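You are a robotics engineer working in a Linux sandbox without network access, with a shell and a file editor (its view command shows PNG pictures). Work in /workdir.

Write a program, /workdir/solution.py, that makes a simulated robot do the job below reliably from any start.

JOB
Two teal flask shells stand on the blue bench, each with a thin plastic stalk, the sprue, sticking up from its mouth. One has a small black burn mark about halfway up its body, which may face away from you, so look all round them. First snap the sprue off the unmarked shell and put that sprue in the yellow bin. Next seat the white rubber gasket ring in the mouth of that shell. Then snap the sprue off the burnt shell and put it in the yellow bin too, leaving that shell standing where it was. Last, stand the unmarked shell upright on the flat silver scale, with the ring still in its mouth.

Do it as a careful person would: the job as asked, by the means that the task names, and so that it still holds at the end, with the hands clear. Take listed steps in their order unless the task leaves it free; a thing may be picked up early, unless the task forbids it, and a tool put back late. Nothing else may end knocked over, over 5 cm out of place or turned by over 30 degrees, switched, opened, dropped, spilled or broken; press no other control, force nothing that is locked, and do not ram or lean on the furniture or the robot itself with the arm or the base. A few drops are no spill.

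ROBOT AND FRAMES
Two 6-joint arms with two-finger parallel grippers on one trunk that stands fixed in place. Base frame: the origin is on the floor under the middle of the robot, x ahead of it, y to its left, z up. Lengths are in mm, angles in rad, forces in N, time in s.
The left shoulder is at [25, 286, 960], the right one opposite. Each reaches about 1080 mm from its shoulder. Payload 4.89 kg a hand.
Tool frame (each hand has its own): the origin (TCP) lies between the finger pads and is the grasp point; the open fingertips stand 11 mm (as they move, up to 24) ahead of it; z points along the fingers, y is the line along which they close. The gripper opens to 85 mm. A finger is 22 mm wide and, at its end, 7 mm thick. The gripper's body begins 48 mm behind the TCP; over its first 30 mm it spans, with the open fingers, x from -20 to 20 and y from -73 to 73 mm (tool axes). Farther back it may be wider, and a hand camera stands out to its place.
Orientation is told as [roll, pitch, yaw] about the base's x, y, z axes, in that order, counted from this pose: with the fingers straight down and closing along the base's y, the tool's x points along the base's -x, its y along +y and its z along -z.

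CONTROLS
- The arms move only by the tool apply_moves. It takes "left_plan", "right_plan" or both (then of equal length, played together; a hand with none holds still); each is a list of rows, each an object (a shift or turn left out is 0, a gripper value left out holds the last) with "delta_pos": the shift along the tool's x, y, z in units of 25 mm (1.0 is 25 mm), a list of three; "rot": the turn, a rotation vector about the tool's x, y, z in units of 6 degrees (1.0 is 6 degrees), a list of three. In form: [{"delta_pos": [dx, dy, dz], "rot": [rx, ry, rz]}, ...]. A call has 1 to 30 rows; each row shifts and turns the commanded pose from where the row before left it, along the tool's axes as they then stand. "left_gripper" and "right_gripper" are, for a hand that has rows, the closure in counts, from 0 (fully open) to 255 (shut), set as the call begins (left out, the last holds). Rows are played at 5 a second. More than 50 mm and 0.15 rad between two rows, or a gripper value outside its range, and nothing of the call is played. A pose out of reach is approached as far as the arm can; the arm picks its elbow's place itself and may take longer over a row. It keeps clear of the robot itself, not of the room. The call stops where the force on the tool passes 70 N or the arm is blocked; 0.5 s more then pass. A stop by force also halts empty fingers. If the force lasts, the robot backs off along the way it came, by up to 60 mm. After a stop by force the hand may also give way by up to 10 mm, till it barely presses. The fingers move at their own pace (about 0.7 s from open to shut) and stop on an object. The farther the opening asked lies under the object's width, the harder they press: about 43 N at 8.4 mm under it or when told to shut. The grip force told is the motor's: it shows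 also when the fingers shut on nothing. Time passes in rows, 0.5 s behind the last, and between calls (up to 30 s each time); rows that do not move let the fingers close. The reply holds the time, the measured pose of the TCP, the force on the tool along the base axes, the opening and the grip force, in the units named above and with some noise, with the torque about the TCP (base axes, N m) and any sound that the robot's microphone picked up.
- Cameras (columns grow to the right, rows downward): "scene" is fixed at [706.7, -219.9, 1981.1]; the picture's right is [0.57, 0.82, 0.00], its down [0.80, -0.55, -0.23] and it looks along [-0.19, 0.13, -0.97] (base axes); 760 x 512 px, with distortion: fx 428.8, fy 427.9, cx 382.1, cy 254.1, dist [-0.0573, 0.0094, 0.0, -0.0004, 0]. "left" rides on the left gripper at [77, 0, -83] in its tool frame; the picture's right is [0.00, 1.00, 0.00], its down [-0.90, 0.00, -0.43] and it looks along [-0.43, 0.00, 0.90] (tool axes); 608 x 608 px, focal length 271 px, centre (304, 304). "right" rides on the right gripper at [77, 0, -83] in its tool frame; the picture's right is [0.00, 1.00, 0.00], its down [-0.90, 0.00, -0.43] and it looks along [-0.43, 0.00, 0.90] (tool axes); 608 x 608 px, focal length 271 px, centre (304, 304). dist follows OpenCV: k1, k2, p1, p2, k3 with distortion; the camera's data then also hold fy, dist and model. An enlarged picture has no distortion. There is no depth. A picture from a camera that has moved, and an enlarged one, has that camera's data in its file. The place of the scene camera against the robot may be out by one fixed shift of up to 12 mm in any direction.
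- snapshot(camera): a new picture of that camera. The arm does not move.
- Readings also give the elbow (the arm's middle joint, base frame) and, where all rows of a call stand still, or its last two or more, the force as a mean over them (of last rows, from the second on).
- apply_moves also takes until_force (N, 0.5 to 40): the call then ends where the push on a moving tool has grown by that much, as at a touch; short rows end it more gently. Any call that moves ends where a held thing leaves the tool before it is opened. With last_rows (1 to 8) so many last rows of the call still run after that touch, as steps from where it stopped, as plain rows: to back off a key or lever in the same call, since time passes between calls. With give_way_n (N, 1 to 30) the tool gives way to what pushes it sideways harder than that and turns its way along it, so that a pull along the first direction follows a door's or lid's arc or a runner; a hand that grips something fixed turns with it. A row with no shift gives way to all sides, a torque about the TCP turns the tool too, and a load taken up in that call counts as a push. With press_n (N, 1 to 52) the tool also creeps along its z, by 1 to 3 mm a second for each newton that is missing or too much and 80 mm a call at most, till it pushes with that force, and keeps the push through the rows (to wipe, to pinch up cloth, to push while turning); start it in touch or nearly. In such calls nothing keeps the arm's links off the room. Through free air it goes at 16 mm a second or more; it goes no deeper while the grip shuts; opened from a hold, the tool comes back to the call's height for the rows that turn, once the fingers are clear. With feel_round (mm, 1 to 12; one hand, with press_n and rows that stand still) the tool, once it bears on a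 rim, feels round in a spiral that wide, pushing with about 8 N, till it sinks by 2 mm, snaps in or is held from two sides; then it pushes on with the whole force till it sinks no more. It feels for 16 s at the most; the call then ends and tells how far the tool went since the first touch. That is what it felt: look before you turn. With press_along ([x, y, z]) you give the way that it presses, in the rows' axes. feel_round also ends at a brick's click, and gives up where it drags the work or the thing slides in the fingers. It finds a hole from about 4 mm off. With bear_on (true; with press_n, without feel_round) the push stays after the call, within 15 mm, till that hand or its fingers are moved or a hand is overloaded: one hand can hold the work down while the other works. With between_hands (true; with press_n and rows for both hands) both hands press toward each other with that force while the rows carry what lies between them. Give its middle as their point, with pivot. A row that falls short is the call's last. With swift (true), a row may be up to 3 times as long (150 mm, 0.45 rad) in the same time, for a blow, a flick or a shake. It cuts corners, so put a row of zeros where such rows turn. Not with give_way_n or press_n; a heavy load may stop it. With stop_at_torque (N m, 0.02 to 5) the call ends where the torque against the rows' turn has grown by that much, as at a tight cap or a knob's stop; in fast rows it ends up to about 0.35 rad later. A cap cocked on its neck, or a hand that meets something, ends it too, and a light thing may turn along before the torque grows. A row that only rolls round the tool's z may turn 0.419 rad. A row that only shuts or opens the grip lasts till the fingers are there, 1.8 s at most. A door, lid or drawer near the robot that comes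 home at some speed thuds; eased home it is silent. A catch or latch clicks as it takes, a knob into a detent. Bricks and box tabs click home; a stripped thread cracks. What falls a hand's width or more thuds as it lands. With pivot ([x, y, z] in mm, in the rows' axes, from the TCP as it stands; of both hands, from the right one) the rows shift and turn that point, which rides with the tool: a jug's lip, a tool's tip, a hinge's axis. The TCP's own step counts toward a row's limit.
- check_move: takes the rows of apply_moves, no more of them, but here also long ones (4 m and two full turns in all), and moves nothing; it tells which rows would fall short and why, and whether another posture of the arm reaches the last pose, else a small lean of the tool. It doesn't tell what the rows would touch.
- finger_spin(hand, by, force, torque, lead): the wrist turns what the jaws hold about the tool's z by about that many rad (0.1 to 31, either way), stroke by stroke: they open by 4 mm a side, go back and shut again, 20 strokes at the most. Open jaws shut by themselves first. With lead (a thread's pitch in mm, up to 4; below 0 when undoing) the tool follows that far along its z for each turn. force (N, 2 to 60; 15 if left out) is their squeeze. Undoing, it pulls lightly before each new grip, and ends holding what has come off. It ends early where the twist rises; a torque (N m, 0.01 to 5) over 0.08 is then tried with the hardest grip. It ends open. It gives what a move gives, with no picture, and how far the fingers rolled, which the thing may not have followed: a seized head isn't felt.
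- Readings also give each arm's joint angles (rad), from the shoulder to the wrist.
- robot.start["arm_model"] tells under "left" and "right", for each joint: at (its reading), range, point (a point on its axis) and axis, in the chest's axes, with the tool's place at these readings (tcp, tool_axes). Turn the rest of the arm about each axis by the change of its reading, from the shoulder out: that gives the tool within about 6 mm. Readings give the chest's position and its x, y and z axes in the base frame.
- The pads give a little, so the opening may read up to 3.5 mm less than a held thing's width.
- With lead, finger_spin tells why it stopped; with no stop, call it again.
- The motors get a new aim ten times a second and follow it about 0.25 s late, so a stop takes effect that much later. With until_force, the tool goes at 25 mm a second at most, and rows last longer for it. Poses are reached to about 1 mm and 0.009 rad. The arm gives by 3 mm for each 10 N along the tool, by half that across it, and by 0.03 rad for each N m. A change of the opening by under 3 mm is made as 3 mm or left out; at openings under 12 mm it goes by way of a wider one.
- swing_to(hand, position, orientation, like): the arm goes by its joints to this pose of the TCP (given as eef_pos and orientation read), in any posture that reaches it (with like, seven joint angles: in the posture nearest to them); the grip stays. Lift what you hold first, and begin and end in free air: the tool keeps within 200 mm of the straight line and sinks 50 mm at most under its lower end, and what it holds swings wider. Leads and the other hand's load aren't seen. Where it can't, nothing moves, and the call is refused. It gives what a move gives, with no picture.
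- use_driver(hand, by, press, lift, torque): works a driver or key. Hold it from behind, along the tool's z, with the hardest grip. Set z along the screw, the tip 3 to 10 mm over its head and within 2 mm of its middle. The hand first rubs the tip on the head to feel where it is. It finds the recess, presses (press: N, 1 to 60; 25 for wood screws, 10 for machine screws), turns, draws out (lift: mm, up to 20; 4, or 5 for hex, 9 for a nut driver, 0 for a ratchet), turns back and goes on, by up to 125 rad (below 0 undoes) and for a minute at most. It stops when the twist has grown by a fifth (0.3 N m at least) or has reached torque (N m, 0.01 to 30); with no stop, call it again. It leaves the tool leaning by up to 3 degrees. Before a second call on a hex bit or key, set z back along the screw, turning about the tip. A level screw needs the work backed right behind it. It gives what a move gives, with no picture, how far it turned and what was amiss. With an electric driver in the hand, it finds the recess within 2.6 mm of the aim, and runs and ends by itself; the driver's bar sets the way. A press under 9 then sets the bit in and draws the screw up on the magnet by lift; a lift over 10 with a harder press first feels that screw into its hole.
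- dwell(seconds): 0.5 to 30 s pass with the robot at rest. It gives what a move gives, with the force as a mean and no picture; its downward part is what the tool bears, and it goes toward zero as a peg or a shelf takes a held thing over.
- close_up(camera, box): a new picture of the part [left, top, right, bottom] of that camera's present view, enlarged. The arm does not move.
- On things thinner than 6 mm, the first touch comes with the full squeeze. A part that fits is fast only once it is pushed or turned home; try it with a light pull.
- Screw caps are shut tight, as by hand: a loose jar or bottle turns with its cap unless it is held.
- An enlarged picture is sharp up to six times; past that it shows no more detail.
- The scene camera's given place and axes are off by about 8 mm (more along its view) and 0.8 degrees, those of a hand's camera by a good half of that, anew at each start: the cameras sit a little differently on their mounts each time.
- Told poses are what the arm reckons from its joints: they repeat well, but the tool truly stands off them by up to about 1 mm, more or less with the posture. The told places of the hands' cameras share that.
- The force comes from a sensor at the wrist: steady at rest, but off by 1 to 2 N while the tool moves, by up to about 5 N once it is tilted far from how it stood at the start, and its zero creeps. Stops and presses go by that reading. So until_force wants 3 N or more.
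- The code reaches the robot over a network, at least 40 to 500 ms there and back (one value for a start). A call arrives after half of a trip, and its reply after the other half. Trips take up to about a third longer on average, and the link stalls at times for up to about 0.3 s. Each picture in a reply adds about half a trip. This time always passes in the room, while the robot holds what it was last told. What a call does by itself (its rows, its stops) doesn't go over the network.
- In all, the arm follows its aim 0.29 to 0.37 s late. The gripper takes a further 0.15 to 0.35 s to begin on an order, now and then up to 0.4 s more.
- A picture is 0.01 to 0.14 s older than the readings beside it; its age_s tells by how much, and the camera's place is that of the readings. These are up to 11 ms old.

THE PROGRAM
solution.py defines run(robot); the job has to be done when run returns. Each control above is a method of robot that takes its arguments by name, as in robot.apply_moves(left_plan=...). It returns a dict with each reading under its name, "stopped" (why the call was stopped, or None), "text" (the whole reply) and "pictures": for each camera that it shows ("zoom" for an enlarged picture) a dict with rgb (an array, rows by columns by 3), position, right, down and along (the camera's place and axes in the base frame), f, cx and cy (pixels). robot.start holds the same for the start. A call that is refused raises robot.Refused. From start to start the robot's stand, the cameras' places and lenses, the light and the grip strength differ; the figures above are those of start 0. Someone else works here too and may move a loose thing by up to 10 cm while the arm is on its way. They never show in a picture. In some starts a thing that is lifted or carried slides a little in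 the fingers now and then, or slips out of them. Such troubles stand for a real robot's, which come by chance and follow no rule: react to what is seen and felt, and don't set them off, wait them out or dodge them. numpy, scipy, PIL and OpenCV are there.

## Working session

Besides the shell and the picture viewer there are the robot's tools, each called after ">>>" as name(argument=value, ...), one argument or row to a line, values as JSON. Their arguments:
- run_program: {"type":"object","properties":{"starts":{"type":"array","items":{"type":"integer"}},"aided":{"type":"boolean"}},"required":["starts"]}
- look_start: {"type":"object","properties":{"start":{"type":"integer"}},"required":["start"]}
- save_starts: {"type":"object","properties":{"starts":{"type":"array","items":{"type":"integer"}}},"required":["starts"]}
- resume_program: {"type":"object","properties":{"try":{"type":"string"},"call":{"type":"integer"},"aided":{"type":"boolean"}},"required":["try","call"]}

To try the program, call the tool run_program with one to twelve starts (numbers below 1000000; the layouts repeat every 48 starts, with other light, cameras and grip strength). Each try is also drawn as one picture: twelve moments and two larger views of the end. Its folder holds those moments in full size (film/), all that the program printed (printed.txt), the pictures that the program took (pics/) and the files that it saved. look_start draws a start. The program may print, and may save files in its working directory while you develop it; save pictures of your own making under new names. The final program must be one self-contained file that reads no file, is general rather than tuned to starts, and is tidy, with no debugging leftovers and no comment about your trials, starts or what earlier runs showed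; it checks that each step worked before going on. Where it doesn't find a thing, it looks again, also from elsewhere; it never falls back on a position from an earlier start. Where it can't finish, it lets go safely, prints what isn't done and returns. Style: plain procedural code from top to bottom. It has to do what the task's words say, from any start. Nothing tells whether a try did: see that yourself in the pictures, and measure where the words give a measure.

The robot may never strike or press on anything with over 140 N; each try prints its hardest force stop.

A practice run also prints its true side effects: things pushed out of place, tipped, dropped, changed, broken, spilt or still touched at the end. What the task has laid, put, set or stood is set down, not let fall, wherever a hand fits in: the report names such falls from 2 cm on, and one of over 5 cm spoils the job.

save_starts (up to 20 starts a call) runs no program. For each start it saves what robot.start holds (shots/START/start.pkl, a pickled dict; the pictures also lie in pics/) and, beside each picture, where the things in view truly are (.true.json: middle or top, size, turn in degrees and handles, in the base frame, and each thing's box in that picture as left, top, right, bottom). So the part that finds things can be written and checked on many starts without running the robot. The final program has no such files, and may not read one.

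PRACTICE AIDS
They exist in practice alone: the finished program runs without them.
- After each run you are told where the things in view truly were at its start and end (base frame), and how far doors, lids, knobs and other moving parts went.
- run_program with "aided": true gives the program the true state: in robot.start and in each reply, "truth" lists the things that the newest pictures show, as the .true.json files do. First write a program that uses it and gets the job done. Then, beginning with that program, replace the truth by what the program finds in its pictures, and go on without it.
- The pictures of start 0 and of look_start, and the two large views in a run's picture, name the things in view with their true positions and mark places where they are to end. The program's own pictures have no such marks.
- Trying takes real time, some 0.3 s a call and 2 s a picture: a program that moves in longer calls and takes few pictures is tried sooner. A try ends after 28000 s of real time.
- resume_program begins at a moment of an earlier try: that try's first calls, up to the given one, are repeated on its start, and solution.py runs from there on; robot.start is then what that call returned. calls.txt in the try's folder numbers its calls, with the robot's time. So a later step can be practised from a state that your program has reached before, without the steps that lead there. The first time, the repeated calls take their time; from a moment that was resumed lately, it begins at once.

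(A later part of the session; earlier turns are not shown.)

```bash
cd /workdir && ls . src dev runs && cat src/a_head.py src/b_arm.py
```

```text
.:
dev
pics
runs
shots
solution.py
src
start0

dev:
dbg.py
e1.py
e2.py
e3.py
e4.py
e5.py
e6.py
e7.py
e8.py
kin.py
last.sh
lib0.py
m0.png
m1.png
m2.png
m3.png
mont.py
rect.py
side.py
t1.py
v.png

runs:
002_start1
004_start0
005_start0
006_start0
007_start0
008_start0
009_start0
010_start0
011_start0
011_start10
011_start15
011_start20
011_start25
011_start5

src:
a_head.py
b_arm.py
"""Trim two flask shells, seat a gasket in the unmarked one and stand it on the scale.

Lengths are in mm and in the base frame; angles are in degrees unless said otherwise.
A pose is a pair (position, rotation matrix whose columns are the tool's axes).
"""
import itertools
from types import SimpleNamespace

import cv2
import numpy as np
from scipy import ndimage
from scipy.optimize import least_squares
from scipy.spatial.transform import Rotation

# The bench and the things on it; their heights count from the bench top.
BENCH_Z = 720.0
BODY_R, COLLAR_R, BORE_R = 74.0, 37.0, 26.5
SEAT_H, RIM_H, SPRUE_FOOT_H, SPRUE_TOP_H = 347.0, 365.0, 343.0, 421.0
BODY_PROFILE = [(0, 75), (240, 73), (280, 69), (305, 58), (315, 50), (327, 50), (330, 37), (365, 37)]
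RING_OUT_R, RING_IN_R, RING_H = 31.5, 25.3, 7.0
BIN_SIZE, BIN_H = (233.0, 148.0), 125.0
SCALE_SIZE, SCALE_H = (220.0, 170.0), 18.0

# The robot.
HANDS = ("left", "right")
JOINTS = [0, 1, 3, 4, 5, 6]
FINGERS_DOWN = np.diag([-1.0, 1.0, -1.0])
CAMERA_IN_TOOL = np.array([77.0, 0.0, -83.0])
FULL_OPEN = 85.0
TRAVEL_Z = BENCH_Z + SPRUE_TOP_H + 90
STILL_ROW = {"delta_pos": [0.0, 0.0, 0.0], "rot": [0.0, 0.0, 0.0]}
UP = np.array([0.0, 0.0, 1.0])


class CannotFinish(Exception):
    """A step has failed and there is nothing left to try."""


# ---------------------------------------------------------------- geometry

def heading(angle):
    """Level unit vector at this angle from the base's x."""
    return np.array([np.cos(np.radians(angle)), np.sin(np.radians(angle)), 0.0])


def angle_of(vector):
    return np.degrees(np.arctan2(vector[1], vector[0]))


def above(xy, height):
    """The point at this height over the bench."""
    return np.array([xy[0], xy[1], BENCH_Z + height])


def turn(axis, angle):
    return Rotation.from_rotvec(np.asarray(axis) * np.radians(angle)).as_matrix()


def turn_between(start, end):
    """Rotation vector (rad), in the axes of start, that leads to end."""
    return Rotation.from_matrix(start.T @ end).as_rotvec()


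def attitude(yaw, lean=0.0, toward=0.0):
    """Fingers down and turned by yaw, then leant so that they point toward a heading."""
    return turn(heading(toward - 90), lean) @ turn(UP, yaw) @ FINGERS_DOWN


def swung(pose, pivot, axis, angle):
    """The pose turned about an axis through the pivot."""
    rotation = turn(axis, angle)
    return pivot + rotation @ (pose[0] - pivot), rotation @ pose[1]


def shifted(pose, shift):
    return pose[0] + shift, pose[1]


def straight(start, end, step=40.0):
    """Poses along the straight way from start (left out) to end, each within a row of the last."""
    shift, spin = end[0] - start[0], turn_between(start[1], end[1])
    count = int(np.ceil(max(np.linalg.norm(shift) / step, np.linalg.norm(spin) / (step / 300), 1)))
    return [(start[0] + shift * t, start[1] @ Rotation.from_rotvec(spin * t).as_matrix())
            for t in np.arange(1, count + 1) / count]


def tip_reach(opening):
    """How far the fingertips stand ahead of the TCP at this opening."""
    return 24.0 - 13.0 * (opening / FULL_OPEN) ** 2.6


# ---------------------------------------------------------------- arm model and clearance

def forward(cell, hand, joints):
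    """Tool pose, and each joint's point and axis, at these joint angles (rad)."""
    model = cell.arms[hand]
    rotation, origin = cell.chest_axes, cell.chest
    points, axes = [], []
    for j in JOINTS:
        point, axis = np.array(model["point"][j]), np.array(model["axis"][j])
        points.append(rotation @ point + origin)
        axes.append(rotation @ axis)
        step = cv2.Rodrigues(axis * (joints[j] - model["at"][j]))[0]
        origin, rotation = origin + rotation @ (point - step @ point), rotation @ step
    pose = rotation @ model["tcp"] + origin, rotation @ np.transpose(model["tool_axes"])
    return pose, np.array(points), np.array(axes)


def inverse(cell, hand, pose, seed=None):
    """Joint angles for the pose, well away from limits and singular postures; else None."""
    model = cell.arms[hand]
    joints = np.array(model["at"] if seed is None else seed, float)
    low, high = np.transpose(model["range"]) + [[0.1], [-0.1]]
    low[[3, 5]], high[[3, 5]] = (0.3, 0.35), (2.5, 2.8)
    for _ in range(40):
        (position, rotation), points, axes = forward(cell, hand, joints)
        error = np.r_[(pose[0] - position) / 300, rotation @ turn_between(rotation, pose[1])]
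        if np.linalg.norm(error) < 1e-3:
            if seed is None:
                joints[6] = (joints[6] + np.pi) % (2 * np.pi) - np.pi
            return joints if low[6] < joints[6] < high[6] else None
        jacobian = np.vstack([np.cross(axes, position - points).T / 300, axes.T])
        step = jacobian.T @ np.linalg.solve(jacobian @ jacobian.T + 1e-3 * np.eye(6), error)
        joints[JOINTS] += step / max(1.0, np.abs(step[:5]).max() / 0.3, abs(step[5]))
        joints[JOINTS[:5]] = np.clip(joints, low, high)[JOINTS[:5]]
    return None


def arm_balls(cell, hand, joints, opening):
    """Rows of (x, y, z, radius) that cover the arm, the gripper's body and the camera."""
    (position, rotation), points, axes = forward(cell, hand, joints)
    elbow, wrist_1, wrist_2, flange = points[2:]
    wrist_3 = flange - rotation[:, 2] * 100
    links = [(elbow, wrist_1, 45, 9), (wrist_1 + 0.15 * (wrist_1 - wrist_2), wrist_2, 44, 4),
             (wrist_2 + 0.2 * (wrist_2 - wrist_3), wrist_3, 44, 4),
             (wrist_3 - rotation[:, 2] * 20, position - rotation[:, 2] * 105, 42, 5)]
    balls = [np.c_[np.linspace(a, b, count), np.full(count, radius)] for a, b, radius, count in links]
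    knuckle = 43 + 10 * opening / FULL_OPEN
    gripper = np.array([[0, 0, -75, 28], [0, knuckle, -62, 22], [0, -knuckle, -62, 22],
                        [0, knuckle - 12, -38, 20], [0, 12 - knuckle, -38, 20],
                        [*CAMERA_IN_TOOL, 24], [55, 0, -105, 24]], float)
    gripper[:, :3] = gripper[:, :3] @ rotation.T + position
    return np.vstack(balls + [gripper])


def box_distance(excess):
    """Signed distance from a solid, given by how much each coordinate exceeds its bounds."""
    return np.linalg.norm(np.maximum(excess, 0), axis=-1) + np.minimum(excess.max(axis=-1), 0)


def shell_distance(shell, points):
    local = (points - above(shell.xy, 0)) @ turn(UP, shell.spout)
    radius, height = np.hypot(local[:, 0], local[:, 1]), local[:, 2]
    drums = [(BODY_R + 2, 285), (62, 310), (51, 328), (COLLAR_R, RIM_H)]
    if shell.has_sprue:
        drums.append((5, SPRUE_TOP_H))
    boxes = [((-100, 0, 188), (28, 15, 84)), ((40, 0, 357), (13, 20, 8))]
    parts = [box_distance(np.c_[radius - r, height - top]) for r, top in drums]
    parts += [box_distance(np.abs(local - middle) - half) for middle, half in boxes]
    return np.min(parts, axis=0)


def bin_distance(tub, points):
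    local = (points - above(tub.xy, 0)) @ turn(UP, tub.yaw)
    wall = box_distance(np.abs(local[:, :2]) - np.array(BIN_SIZE) / 2 + 4)
    return box_distance(np.c_[np.abs(wall) - 4, local[:, 2] - BIN_H])


def gap(cell, hand, balls):
    """Least distance of a hand's balls from the bench, the bin, the shells and the other arm."""
    points = balls[:, :3]
    parts = [points[:, 2] - BENCH_Z] + [shell_distance(shell, points) for shell in cell.shells]
    other = cell.standing[HANDS[hand == "left"]]
    parts.append((np.linalg.norm(points[:, None] - other[:, :3], axis=2) - other[:, 3]).min(axis=1))
    if cell.bin is not None:
        parts.append(bin_distance(cell.bin, points))
    return (np.min(parts, axis=0) - balls[:, 3]).min()


def clearance(cell, hand, poses, opening=FULL_OPEN, seed=None):
    """Least clearance of the arm over a run of poses; -inf if it cannot follow them."""
    least = np.inf
    for pose in poses:
        seed = inverse(cell, hand, pose, seed)
        if seed is None:
            return -np.inf
        least = min(least, gap(cell, hand, arm_balls(cell, hand, seed, opening)))
    return least


def overhead(cell, hand, pose, seed=None):
    """The pose lifted to travelling height, leant outward if the reach calls for it."""
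    position = np.r_[pose[0][:2], max(pose[0][2], TRAVEL_Z)]
    outward = angle_of(position - cell.shoulder[hand])
    for lean in (0, 10, 20, 30, 40):
        lifted = position, turn(heading(outward - 90), lean) @ pose[1]
        if inverse(cell, hand, lifted, seed) is not None:
            return lifted
    return None


def way_down(cell, hand, pose, rise):
    """Poses from travelling height to the pose, of which the last rise mm are plumb."""
    near = shifted(pose, rise * UP)
    top = overhead(cell, hand, near)
    if top is None:
        return None
    return [top] + straight(top, near) + straight(near, pose)


def best_pose(cell, hand, options, rise, opening, enough=25.0):
    """Of (pose, cost) options, the one that best trades its cost against clearance."""
    best, best_score = None, -np.inf
    for pose, cost in sorted(options, key=lambda option: option[1]):
        if enough - cost <= best_score:
            break
        room = clearance(cell, hand, [pose], opening)
        if room < 3 or min(room, enough) - cost <= best_score:
            continue
        way = way_down(cell, hand, pose, rise)
        room = clearance(cell, hand, way, opening) if way else -np.inf
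        if room >= 3 and min(room, enough) - cost > best_score:
            best, best_score = pose, min(room, enough) - cost
    return best


# ---------------------------------------------------------------- moving

def tool_pose(cell, hand):
    rotation = Rotation.from_euler("xyz", cell.reading[hand + "_orientation"]).as_matrix()
    return np.array(cell.reading[hand + "_eef_pos"], float), rotation @ FINGERS_DOWN


def joints_of(cell, hand):
    return np.array(cell.reading[hand + "_joint angles"], float)


def opening_of(cell, hand):
    return cell.reading[hand + "_gripper_width"]


def play(cell, hand, poses, opening=None, in_touch=False, **options):
    """Lead the hand through the poses; returns the reply's text, and why it stopped if it did.

    Rows count from the commanded pose, so that is tracked, and tied to the measured one
    whenever the hand is free.
    """
    rows, last = [], cell.commanded[hand]
    for pose in poses:
        rows.append({"delta_pos": (last[1].T @ (pose[0] - last[0]) / 25).tolist(),
                     "rot": (turn_between(last[1], pose[1]) / np.radians(6)).tolist()})
        last = pose
    if opening is not None:
        options[hand + "_gripper"] = int(round(255 * (1 - opening / FULL_OPEN)))
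    text, stopped = "", None
    for first in range(0, len(rows), 30):
        cell.reading = cell.robot.apply_moves(**{hand + "_plan": rows[first:first + 30]}, **options)
        text, stopped = text + cell.reading["text"], cell.reading["stopped"]
        if stopped:
            break
    if stopped or not in_touch:
        position, rotation = tool_pose(cell, hand)
        error = turn_between(last[1], rotation)
        trust = 1.0 if np.linalg.norm(error) > 0.02 else 0.3
        last = position, last[1] @ Rotation.from_rotvec(error * trust).as_matrix()
    cell.commanded[hand] = last
    cell.standing[hand] = arm_balls(cell, hand, joints_of(cell, hand), opening_of(cell, hand))
    return text, stopped


def move(cell, hand, pose, step=40.0, rest=0, **options):
    """Go straight to the pose and stay there for some rows."""
    return play(cell, hand, straight(cell.commanded[hand], pose, step) + [pose] * rest, **options)


def settle(cell, hand, pose, tolerance=0.6):
    """Take out what is left of the position error."""
    for _ in range(3):
        if np.linalg.norm(tool_pose(cell, hand)[0] - pose[0]) < tolerance:
            return
        move(cell, hand, pose, rest=1)


def set_jaws(cell, hand, opening, **options):
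    return play(cell, hand, [cell.commanded[hand]], opening=opening, **options)


def steady_force(cell, hand):
    cell.reading = cell.robot.dwell(seconds=0.8)
    return np.array(cell.reading[hand + "_ft_force"])


def by_joints(cell, hand, start, end, step):
    """Poses along the even turn of the joints from one pose to another."""
    first, last = inverse(cell, hand, start), inverse(cell, hand, end)
    if first is None or last is None:
        return straight(start, end, step)
    marks = [forward(cell, hand, joints)[0] for joints in np.linspace(first, last, 60)]
    poses, last_kept = [], start
    for mark, following in zip(marks[1:], marks[2:]):
        if len(straight(last_kept, following, step)) > 1:
            poses += straight(last_kept, mark, step)
            last_kept = mark
    return poses + straight(last_kept, end, step)


def travel(cell, hand, pose, rise=0.0, step=40.0, opening=None):
    """Go to the pose over the top of things, or directly where there is ample room."""
    start = cell.commanded[hand]
    poses = by_joints(cell, hand, start, pose, step)
    fingers = np.array([[*position, 70.0] for position, _ in poses])
    if min(gap(cell, hand, fingers), clearance(cell, hand, poses[::2]) - 40) < 0:
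        top, down = overhead(cell, hand, start), way_down(cell, hand, pose, rise)
        if top is None or down is None:
            raise CannotFinish("a place is out of reach")
        poses = straight(start, top, step) + by_joints(cell, hand, top, down[0], step)
        for mark in down[1:]:
            poses += straight(poses[-1], mark, step)
    _, stopped = play(cell, hand, poses, opening=opening)
    if stopped and "force" in stopped:
        raise CannotFinish("the arm met something on its way")
    settle(cell, hand, pose, tolerance=3.0)
    return stopped


def park(cell, hand):
    """Draw the hand back to its own side, clear of the bench and of the other arm."""
    shoulder = cell.shoulder[hand]
    travel(cell, hand, (np.array([340.0, 1.3 * shoulder[1], TRAVEL_Z + 60]), attitude(0)))
    cell.parked.add(hand)


def take_turn(cell, hand):
    """Let this hand have the bench to itself."""
    for other in HANDS:
        if other != hand and other not in cell.parked:
            park(cell, other)
    cell.parked.discard(hand)


def new_cell(robot):
    """All that the steps know and share."""
    start = robot.start
    cell = SimpleNamespace(robot=robot, reading=start, arms=start["arm_model"],
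                           chest=np.array(start["chest position"]),
                           chest_axes=np.transpose(start["chest axes"]),
                           shells=[], bin=None, parked=set(), camera_error={}, done=[])
    cell.commanded = {hand: tool_pose(cell, hand) for hand in HANDS}
    cell.shoulder = {hand: forward(cell, hand, joints_of(cell, hand))[1][0] for hand in HANDS}
    cell.standing = {hand: arm_balls(cell, hand, joints_of(cell, hand), FULL_OPEN) for hand in HANDS}
    return cell
```

```bash
cd /workdir && cat dev/dbg.py dev/e6.py dev/e8.py dev/mont.py dev/last.sh dev/side.py dev/rect.py
```

```text
def show(cell,h,tag=''):
    S=cell.reading
    print(f'{tag:10s}',h[0],'t',S['t'],S[h+'_eef_pos'],S[h+'_orientation'],'F',S[h+'_ft_force'],'T',S[h+'_wrist_torque'],'w',S[h+'_gripper_width'],S[h+'_grip_force'],
      [l[:60] for l in S['text'].split('\n') if not l.startswith(('left_','right_','left joints','right joints','chest','t:'))] or '')
def tr(r,names=('untri','sprue','gasket r')):
    print('   ',[(t['name'][:5],t.get('centre'),t.get('yaw'),t.get('tilt'),t.get('corners') if t['name'].startswith('gasket r') else t.get('foot_top_z')) for t in r.get('truth',[]) if t['name'].startswith(names)])
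def tget(r,name): return [t for t in r['truth'] if t['name'].startswith(name)]
def zoomat(cell,h,c,P,half):
    d=np.array(P,float)-c['position'];z=d@c['along']
    u,v=c['cx']+c['f']*(d@c['right'])/z,c['cy']+c['f']*(d@c['down'])/z
    return cell.robot.close_up(camera=h,box=[int(u-half),int(v-half),int(u+half),int(v+half)])
def which_start(st):
    import pickle,glob
    for f in glob.glob('/workdir/shots/*/start.pkl'):
        s=pickle.load(open(f,'rb'))
        if np.allclose(s['left_eef_pos']+s['right_eef_pos'],list(st['left_eef_pos'])+list(st['right_eef_pos']),atol=.8): return int(f.split('/')[-2])
def brief(cell,tag,f0):
    S=cell.reading
    print(f'{tag:9s}',S['left_eef_pos'],S['left_orientation'],'F',np.round(np.array(S['left_ft_force'])-f0[0],1).tolist(),'T',np.round(np.array(S['left_wrist_torque'])-f0[1],2).tolist(),'w',S['left_gripper_width'],'POP' if 'pop' in S['text'] else '')
def run(robot):
    cell=new_cell(robot); st=robot.start
    A=SimpleNamespace(xy=np.array(tget(st,'untri')[0]['centre'][:2])+[0,24],spout=90,has_sprue=True)
    B=SimpleNamespace(xy=np.array(tget(st,'flask')[0]['centre'][:2])+[0,24],spout=90,has_sprue=True)
    cell.shells=[A,B]; cell.bin=SimpleNamespace(xy=np.array(tget(st,'sample')[0]['centre'][:2]),yaw=90)
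    ring=np.array(tget(st,'gasket r')[0]['centre'][:2]); scale=np.array(tget(st,'bench sc')[0]['centre'][:2])
    def snap(h,S,yaw):
        take_turn(cell,h)
        g=(above(S.xy,420),attitude(yaw))
        travel(cell,h,shifted(g,40*UP),opening=30); settle(cell,h,shifted(g,40*UP))
        move(cell,h,g,step=20); set_jaws(cell,h,0); f0=steady_force(cell,h); show(cell,h,'grip')
        p=shifted(cell.commanded[h],-4*UP); move(cell,h,p,rest=2,in_touch=True); show(cell,h,'press')
        for a in (1,2,3,4,6,8):
            t,_=move(cell,h,swung(p,above(S.xy,340),heading(90),a),rest=2,in_touch=True); show(cell,h,f'bend{a}')
            if 'pop' in t: break
        else: raise CannotFinish('no pop')
        move(cell,h,shifted(g,12*UP),rest=2); show(cell,h,'lift'); tr(robot.snapshot(camera=h))
        S.has_sprue=False
        opts=[]
        for along,across,yaw,lean,toward in itertools.product((-30,0,30),(-15,0,15),(0,180),(0,10,20),(-90,-60,-30,30,60,90)):
            if lean==0 and toward!=90: continue
            R=attitude(yaw,lean,toward); opts.append(((above(cell.bin.xy+[across,along],4)-R[:,2]*78,R),lean*.2+abs(across)*.1+abs(along)*.03+yaw*.01))
        pose=best_pose(cell,h,opts,130,15); print('bin pose',pose,clearance(cell,h,[pose],15))
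        travel(cell,h,shifted(pose,130*UP),step=30); robot.snapshot(camera=h)
        move(cell,h,shifted(pose,22*UP),step=25); settle(cell,h,shifted(pose,22*UP)); show(cell,h,'in bin')
        move(cell,h,shifted(pose,-12*UP),step=3,until_force=3); show(cell,h,'touch'); tr(robot.snapshot(camera=h),('sprue','sample'))
        set_jaws(cell,h,22); show(cell,h,'open');  move(cell,h,shifted(pose,130*UP),step=25); show(cell,h,'out'); tr(robot.snapshot(camera=h),('sprue','sample'))
    snap('left',A,90)
    h='left'
    g=(above(ring,25),attitude(90))
    print('ring clearance',clearance(cell,h,[g],30))
    travel(cell,h,shifted(g,30*UP),opening=22); settle(cell,h,shifted(g,30*UP))
    move(cell,h,g,step=10); settle(cell,h,g); show(cell,h,'in ring')
    for w in (34,38):
        set_jaws(cell,h,w); r=robot.snapshot(camera=h); tr(r,('gasket r',)); zoomat(cell,h,r['pictures'][h],above(ring,3),110)
    m=(above(A.xy,347+21),attitude(90))
    travel(cell,h,shifted(m,35*UP),step=25); settle(cell,h,shifted(m,35*UP)); r=robot.snapshot(camera=h); tr(r); zoomat(cell,h,r['pictures'][h],above(A.xy,375),110)
    move(cell,h,shifted(m,-10*UP),step=2,until_force=4); show(cell,h,'touch'); r=robot.snapshot(camera=h); tr(r)
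    p=cell.commanded[h]
    for d in (3,6,10):
        move(cell,h,shifted(p,-d*UP),rest=2,in_touch=True); show(cell,h,f'push{d}')
    r=robot.snapshot(camera=h); tr(r)
    move(cell,h,tool_pose(cell,h),rest=1); set_jaws(cell,h,24); move(cell,h,shifted(m,20*UP)); show(cell,h,'up'); r=robot.snapshot(camera=h); tr(r); zoomat(cell,h,r['pictures'][h],above(A.xy,355),110)
    set_jaws(cell,h,44)
    move(cell,h,shifted(m,-10*UP),step=2,until_force=4); show(cell,h,'touch')
    p=cell.commanded[h]
    for d in (4,8,12,16):
        move(cell,h,shifted(p,-d*UP),rest=2,in_touch=True); show(cell,h,f'push{d}')
    move(cell,h,shifted(m,50*UP)); r=robot.snapshot(camera=h); tr(r)
    move(cell,h,(above(A.xy+[0,77],460),attitude(90))); r=robot.snapshot(camera=h); tr(r); zoomat(cell,h,r['pictures'][h],above(A.xy,347),80)
def run(robot):
    cell=new_cell(robot); st=robot.start
    n=which_start(st)
    A=SimpleNamespace(xy=np.array(tget(st,'untri')[0]['centre'][:2])+[0,24],spout=90,has_sprue=True)
    B=SimpleNamespace(xy=np.array(tget(st,'flask')[0]['centre'][:2])+[0,24],spout=90,has_sprue=True)
    cell.shells=[A,B]
    h='left'; g=(above(A.xy,402),attitude(90,15,-90))
    travel(cell,h,(above(A.xy+[0,80],520),g[1]),opening=30)
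    hold=(above(A.xy-[0,118],258),attitude(90,22,90))
    travel(cell,'right',shifted(hold,-70*hold[1][:,2]),opening=55); move(cell,'right',hold,step=20); settle(cell,'right',hold); set_jaws(cell,'right',0); show(cell,'right','hold')
    move(cell,h,shifted(g,60*UP)); settle(cell,h,shifted(g,60*UP))
    move(cell,h,g,step=20); settle(cell,h,g); set_jaws(cell,h,0); f0=steady_force(cell,h),np.array(cell.reading['left_wrist_torque']); show(cell,h,'grip')
    p=cell.commanded[h]; piv=above(A.xy,344)
    kind={0:'pull',5:'bend+x',10:'bend-x',15:'twist',20:'bend-y',25:'shear'}[n]; print(kind)
    for a in (1,2,3,4,5,6,8,10,13,16):
        q={'pull':shifted(p,a*1.5*UP),'bend+x':swung(p,piv,heading(90),a*.7),'bend-x':swung(p,piv,heading(90),-a*.7),'twist':swung(p,piv,UP,a*2),'bend-y':swung(p,piv,heading(0),a*.7),'shear':shifted(p,a*.7*heading(90))}[kind]
        t,_=move(cell,h,q,rest=3,in_touch=True); brief(cell,f'{a}',f0)
        if 'pop' in t: break
    tr(robot.snapshot(camera=h),('untri','sprue'))
import sys,cv2,numpy as np,glob,os
def mont(files,out,cols=3,size=600):
    ims=[]
    for f in files:
        im=cv2.imread(f); s=size/max(im.shape[:2]); im=cv2.resize(im,None,fx=s,fy=s,interpolation=cv2.INTER_AREA if s<1 else cv2.INTER_CUBIC)
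        c=np.zeros((size,size,3),np.uint8); c[:im.shape[0],:im.shape[1]]=im[:size,:size]
        cv2.putText(c,(f.split('/')[-3][:14]+' ' if f.count('/')>1 else '')+os.path.basename(f)[:-4],(4,16),0,.5,(0,0,255),1); ims.append(c)
    while len(ims)%cols: ims.append(np.zeros_like(ims[0]))
    cv2.imwrite(out,np.vstack([np.hstack(ims[i:i+cols]) for i in range(0,len(ims),cols)]))
if __name__=='__main__':
    mont(sys.argv[3:],'/workdir/dev/v.png',int(sys.argv[1]),int(sys.argv[2]))
#!/bin/bash
ls -d /workdir/runs/* | sort -V | tail -${1:-1}
import cv2,json,numpy as np
def load(f):
    c={k:(np.array(v) if isinstance(v,list) else v) for k,v in json.load(open(f+'.json')).items()}
    c['rgb']=cv2.imread(f+'.png')[:,:,::-1].copy(); return c
def proj(c,P):
    d=np.array(P,float)-c['position']; z=d@c['along']
    return np.stack([c['cx']+c['f']*(d@c['right'])/z,c['cy']+c['f']*(d@c['down'])/z],-1)
if __name__=='__main__':
    outs=[]
    for f,y0,zr,s in (('runs/004_start0/pics/015_right',-350,(720,1160),2),('runs/004_start0/pics/010_left',150,(720,1160),2),):
        c=load(f)
        Y,Z=np.meshgrid(np.arange(-150,100,1/s),np.arange(zr[1],zr[0],-1/s))
        uv=proj(c,np.stack([np.full_like(Y,585),Y+y0,Z],-1)).astype(np.float32)
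        im=cv2.remap(c['rgb'][:,:,::-1].copy(),uv[...,0],uv[...,1],cv2.INTER_CUBIC)
        for z in range(zr[0],zr[1],20):
            cv2.line(im,(0,(zr[1]-z)*s),(15,(zr[1]-z)*s),(0,0,255));cv2.putText(im,str(z),(16,(zr[1]-z)*s+4),0,.4,(0,0,255))
        for y in range(-140,100,20):
            cv2.line(im,((y+150)*s,0),((y+150)*s,15),(0,0,255));cv2.putText(im,str(y),((y+150)*s-12,26),0,.35,(0,0,255))
        outs.append(im)
    cv2.imwrite('dev/v.png',np.hstack(outs))
import sys; sys.path.insert(0,'/workdir/dev')
from side import *
def top(c,x0,y0,z,hx,hy,s=2,grid=20):
    X,Y=np.meshgrid(np.arange(-hx,hx,1/s),np.arange(-hy,hy,1/s),indexing='ij')
    uv=proj(c,np.stack([X+x0,Y+y0,np.full_like(X,z)],-1)).astype(np.float32)
    im=cv2.remap(c['rgb'][:,:,::-1].copy(),uv[...,0],uv[...,1],cv2.INTER_CUBIC)
    for x in range(-hx//grid*grid+grid,hx,grid):
        cv2.line(im,(0,int((x+hx)*s)),(12,int((x+hx)*s)),(0,0,255));cv2.putText(im,str(x),(13,int((x+hx)*s)+4),0,.35,(0,0,255))
    for y in range(-hy//grid*grid+grid,hy,grid):
        cv2.line(im,(int((y+hy)*s),0),(int((y+hy)*s),12),(0,0,255));cv2.putText(im,str(y),(int((y+hy)*s)-12,23),0,.35,(0,0,255))
    return im
if __name__=='__main__':
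    c=load('runs/004_start0/pics/005_left'); d=load('shots/0/pics/000_right')
    cv2.imwrite('dev/v.png',np.vstack([np.hstack([top(k,580,-100,z,100,150) for z in (845,724)]) for k in (c,d)]))
```

View /workdir/start0/pics/000_scene.png

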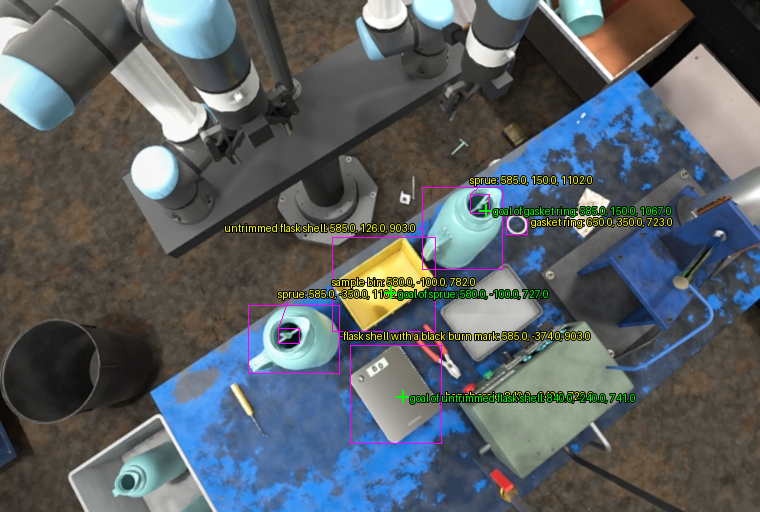

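```bash
cd /workdir && python3 dev/mont.py 2 608 start0/pics/000_left.png start0/pics/000_right.png; ls runs/004_start0/pics | head -80; cat shots/0/pics/000_scene.true.json | head -c 3000; cat shots/0/pics/000_scene.json
```

```text
000_left.json
000_left.png
000_right.json
000_right.png
000_scene.json
000_scene.png
002_left.json
002_left.png
003_zoom.json
003_zoom.png
005_left.json
005_left.png
006_zoom.json
006_zoom.png
010_left.json
010_left.png
011_zoom.json
011_zoom.png
015_right.json
015_right.png
016_zoom.json
016_zoom.png
{"time_s": 0.0, "things": [{"name": "untrimmed flask shell", "centre": [585.0, 126.0, 903.0], "size": [203.0, 151.0, 365.0], "yaw": -90.0, "tilt": 0, "foot_top_z": [720.0, 1085.0], "box": [422, 187, 502, 269]}, {"name": "sprue", "centre": [585.0, 150.0, 1102.0], "size": [53.0, 7.0, 79.0], "yaw": -90.0, "tilt": 0, "foot_top_z": [1062.0, 1141.0], "box": [470, 194, 489, 213]}, {"name": "sample bin", "centre": [580.0, -100.0, 782.0], "size": [150.0, 235.0, 125.0], "yaw": 0.0, "tilt": 0, "foot_top_z": [720.0, 845.0], "handles": [[580.0, -215.0, 785.0]], "box": [332, 237, 435, 331]}, {"name": "gasket ring", "centre": [650.0, 350.0, 723.0], "corners": [[679.0, 363.0, 723.0], [637.0, 378.0, 724.0], [622.0, 336.0, 723.0], [664.0, 321.0, 723.0]], "top_z": 727.0, "box": [506, 215, 527, 234]}, {"name": "shell", "top": [585.0, 150.0, 1067.0], "size": [63.0, 63.0], "yaw": -90.0}, {"name": "flask shell with a black burn mark", "centre": [585.0, -374.0, 903.0], "size": [203.0, 151.0, 365.0], "yaw": -90.0, "tilt": 0, "foot_top_z": [720.0, 1085.0], "box": [248, 305, 339, 373]}, {"name": "sprue", "centre": [585.0, -350.0, 1102.0], "size": [53.0, 7.0, 79.0], "yaw": -90.0, "tilt": 0, "foot_top_z": [1062.0, 1141.0], "box": [278, 328, 299, 343]}, {"name": "bench scale",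 "centre": [840.0, -240.0, 729.0], "size": [170.0, 220.0, 18.0], "yaw": -90.0, "tilt": 0, "foot_top_z": [720.0, 738.0], "box": [350, 345, 441, 443]}]}{"position": [706.7, -219.9, 1981.1], "right": [0.5694, 0.822, 0.0], "down": [0.8004, -0.5544, -0.2282], "along": [-0.1876, 0.1299, -0.9736], "f": 428.8, "cx": 382.1, "cy": 254.1, "fy": 427.9, "dist": [-0.0573, 0.0094, 0.0, -0.0004, 0], "model": "radial", "age_s": 0.104}
```

View /workdir/dev/v.png

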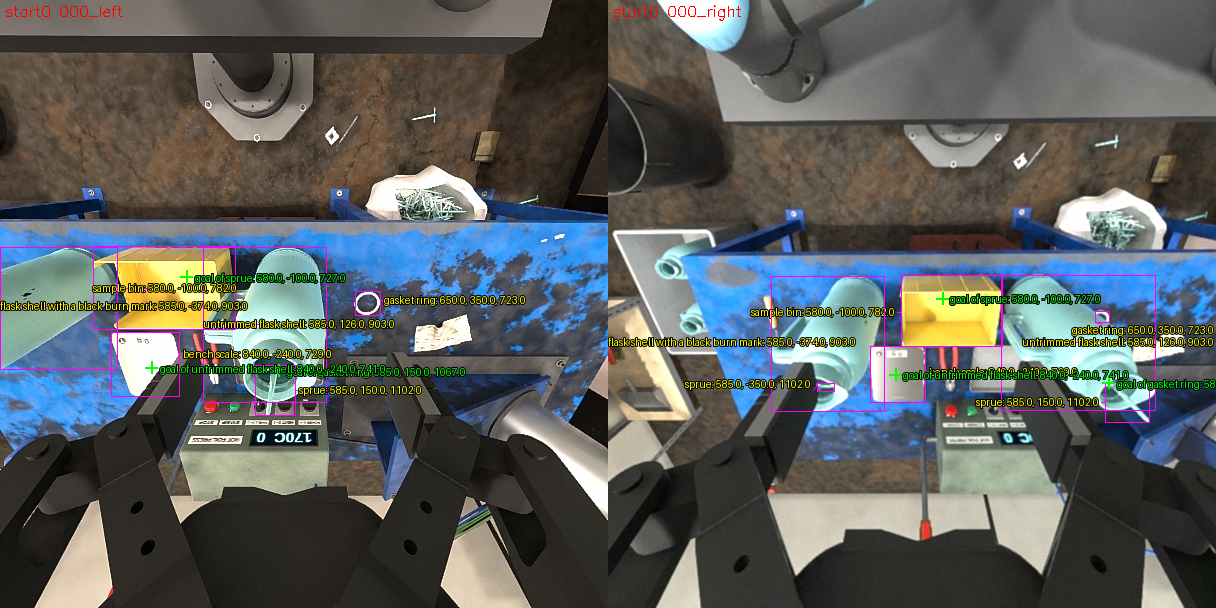

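```bash
cd /workdir && cat dev/t1.py; cat dev/kin.py | head -40; nproc; free -g
```

```text
import pickle,time
exec(open('/workdir/src/a_head.py').read());exec(open('/workdir/src/b_arm.py').read())
np.set_printoptions(suppress=True,precision=2,linewidth=200)
st=pickle.load(open('/workdir/shots/0/start.pkl','rb'))
cell=new_cell(SimpleNamespace(start=st))
def stand(h,pose,w=85): cell.standing[h]=arm_balls(cell,h,inverse(cell,h,pose),w)
def parkd(h): stand(h,(np.array([340.0, 1.3 * cell.shoulder[h][1], TRAVEL_Z + 60]), attitude(0)))
def fmt(res,n=3): return [tuple(int(v) for v in r) for r in sorted(res,reverse=True) if r[0]>-99][:n]
for dx,dy in ((0,0),(50,0),(50,100)):
    cell.shells=[SimpleNamespace(xy=np.array([585.+dx,y+dy]),spout=90,has_sprue=True) for y in (150,-350)]
    cell.bin=SimpleNamespace(xy=np.array([580.+dx,-100+dy]),yaw=90)
    for S in cell.shells:
        parkd('left');parkd('right')
        res=[(clearance(cell,'right',[(above(S.xy-[0,118],258),attitude(90,l,90))],60),l) for l in (10,15,20,25,30,35,45)]
        print(dx,dy,S.xy,'hold',[(int(a),b) for a,b in res if a>-99])
        stand('right',(above(S.xy-[0,118],258),attitude(90,25,90)),26)
        res=[]
        for l,tw,fl in itertools.product((0,15,25,35,45),range(-90,91,15),(0,180)):
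            res.append((clearance(cell,'left',[(above(S.xy,416),attitude(tw+fl,l,tw))],30),l,tw,fl))
        for L in (0,15,25,35,45): print('    sprue',[fmt([r for r in res if r[1]==L and r[3]==f],2) for f in (0,180)])
    parkd('right')
    if dx==50 and dy==0: continue
    for L,fl in ((0,0),(35,0),(35,180),(45,180)):
        foot=attitude(fl,L,0).T@[0,0,-73]
        res=[]
        for along,across,yaw,lean,toward in itertools.product((-60,-30,0,30,60),(-30,-15,0,15,30),range(-135,181,45),(0,10,20,30),(-30,0,30,60,90)):
            if lean==0 and toward: continue
            R=attitude(yaw,lean,toward)
            res.append((clearance(cell,'left',[(above(cell.bin.xy+[across,along],4)-R@foot,R)],15),along,across,yaw,lean,toward))
        print('  bin',L,fl,fmt(res,5))
import numpy as np,pickle
from scipy.spatial.transform import Rotation as Rot
st=pickle.load(open('/workdir/shots/0/start.pkl','rb'))
AM=st['arm_model']; CH=np.array([0,0,960.])
J=[0,1,3,4,5,6]
def rod(a,t):
    K=np.array([[0,-a[2],a[1]],[a[2],0,-a[0]],[-a[1],a[0],0]])
    return np.eye(3)+np.sin(t)*K+(1-np.cos(t))*K@K
def fk(h,q):
    m=AM[h];R=np.eye(3);t=CH.copy();P=[];A=[]
    for j in J:
        a=np.array(m['axis'][j]);a=a/np.linalg.norm(a);p=np.array(m['point'][j])
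        P.append(R@p+t);A.append(R@a)
        Q=rod(a,q[j]-m['at'][j]); t=t+R@(p-Q@p);R=R@Q
    return R@np.array(m['tcp'])+t,R@np.array(m['tool_axes']).T,np.array(P),np.array(A)
def ik(h,p,R,q,it=60):
    q=np.array(q,float);rg=np.array(AM[h]['range'])
    for _ in range(it):
        x,Rx,P,A=fk(h,q)
        e=np.r_[(np.array(p)-x)/300,Rot.from_matrix(R@Rx.T).as_rotvec()]
        if np.linalg.norm(e)<1e-4:break
        Jm=np.vstack([np.cross(A,x-P).T/300,A.T])
        d=Jm.T@np.linalg.solve(Jm@Jm.T+1e-3*np.eye(6),e)
        d*=min(1,.3/np.abs(d).max())
        q[J]+=d;q=np.clip(q,rg[:,0],rg[:,1])
    return q,np.linalg.norm(e)*300
def aim(head,tilt,flip=False):
    # fingers lean by tilt (deg) from straight down toward heading (deg); camera on the under side unless flip
    R=Rot.from_euler('z',head,degrees=True).as_matrix()@Rot.from_euler('y',-tilt,degrees=True).as_matrix()@np.diag([-1.,1,-1])
    return R@np.diag([-1.,-1,1]) if flip else R
def path(h,p,R,q=None,n=15):
    q=np.array(AM[h]['at'] if q is None else q);x,Rx,_,_=fk(h,q)
    rv=Rot.from_matrix(Rx.T@R).as_rotvec();worst=0
    for i in range(1,n+1):
        q,e=ik(h,x+(np.array(p)-x)*i/n,Rx@Rot.from_rotvec(rv*i/n).as_matrix(),q);worst=max(worst,e)
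    return q,e
def rep(tag,h,p,R,q=None):
    q,e=path(h,p,R,q);x,_,P,A=fk(h,q)
    print(f'{tag:28s} e={e:5.1f} q={np.round(q[J],2)} elbow={P[2].round()} w1={P[3].round()} w2={P[4].round()}')
    return q
2
               total        used        free      shared  buff/cache   available
Mem:               3           0           3           0           0           3
Swap:              0           0           0
```

>>> save_starts(
  starts=[36,37,38,39,40,41,42,43,44,45,46,47,48,49,101,777,5003,90210,314159,999983],
)

```text
shots/36: start.pkl, pics/000_scene.true.json, pics/000_right.true.json, pics/000_left.true.json
shots/37: start.pkl, pics/000_scene.true.json, pics/000_right.true.json, pics/000_left.true.json
shots/38: start.pkl, pics/000_scene.true.json, pics/000_right.true.json, pics/000_left.true.json
shots/39: start.pkl, pics/000_scene.true.json, pics/000_right.true.json, pics/000_left.true.json
shots/40: start.pkl, pics/000_scene.true.json, pics/000_right.true.json, pics/000_left.true.json
shots/41: start.pkl, pics/000_scene.true.json, pics/000_right.true.json, pics/000_left.true.json
shots/42: start.pkl, pics/000_scene.true.json, pics/000_right.true.json, pics/000_left.true.json
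shots/43: start.pkl, pics/000_scene.true.json, pics/000_right.true.json, pics/000_left.true.json
shots/44: start.pkl, pics/000_scene.true.json, pics/000_right.true.json, pics/000_left.true.json
shots/45: start.pkl, pics/000_scene.true.json, pics/000_right.true.json, pics/000_left.true.json
shots/46: start.pkl, pics/000_scene.true.json, pics/000_right.true.json, pics/000_left.true.json
shots/47: start.pkl, pics/000_scene.true.json, pics/000_right.true.json, pics/000_left.true.json
shots/48: start.pkl, pics/000_scene.true.json, pics/000_right.true.json, pics/000_left.true.json
shots/49: start.pkl, pics/000_scene.true.json, pics/000_right.true.json, pics/000_left.true.json
shots/101: start.pkl, pics/000_scene.true.json, pics/000_right.true.json, pics/000_left.true.json
shots/777: start.pkl, pics/000_scene.true.json, pics/000_right.true.json, pics/000_left.true.json
shots/5003: start.pkl, pics/000_scene.true.json, pics/000_right.true.json, pics/000_left.true.json
shots/90210: start.pkl, pics/000_scene.true.json, pics/000_right.true.json, pics/000_left.true.json
shots/314159: start.pkl, pics/000_scene.true.json, pics/000_right.true.json, pics/000_left.true.json
shots/999983: start.pkl, pics/000_scene.true.json, pics/000_right.true.json, pics/000_left.true.json
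```

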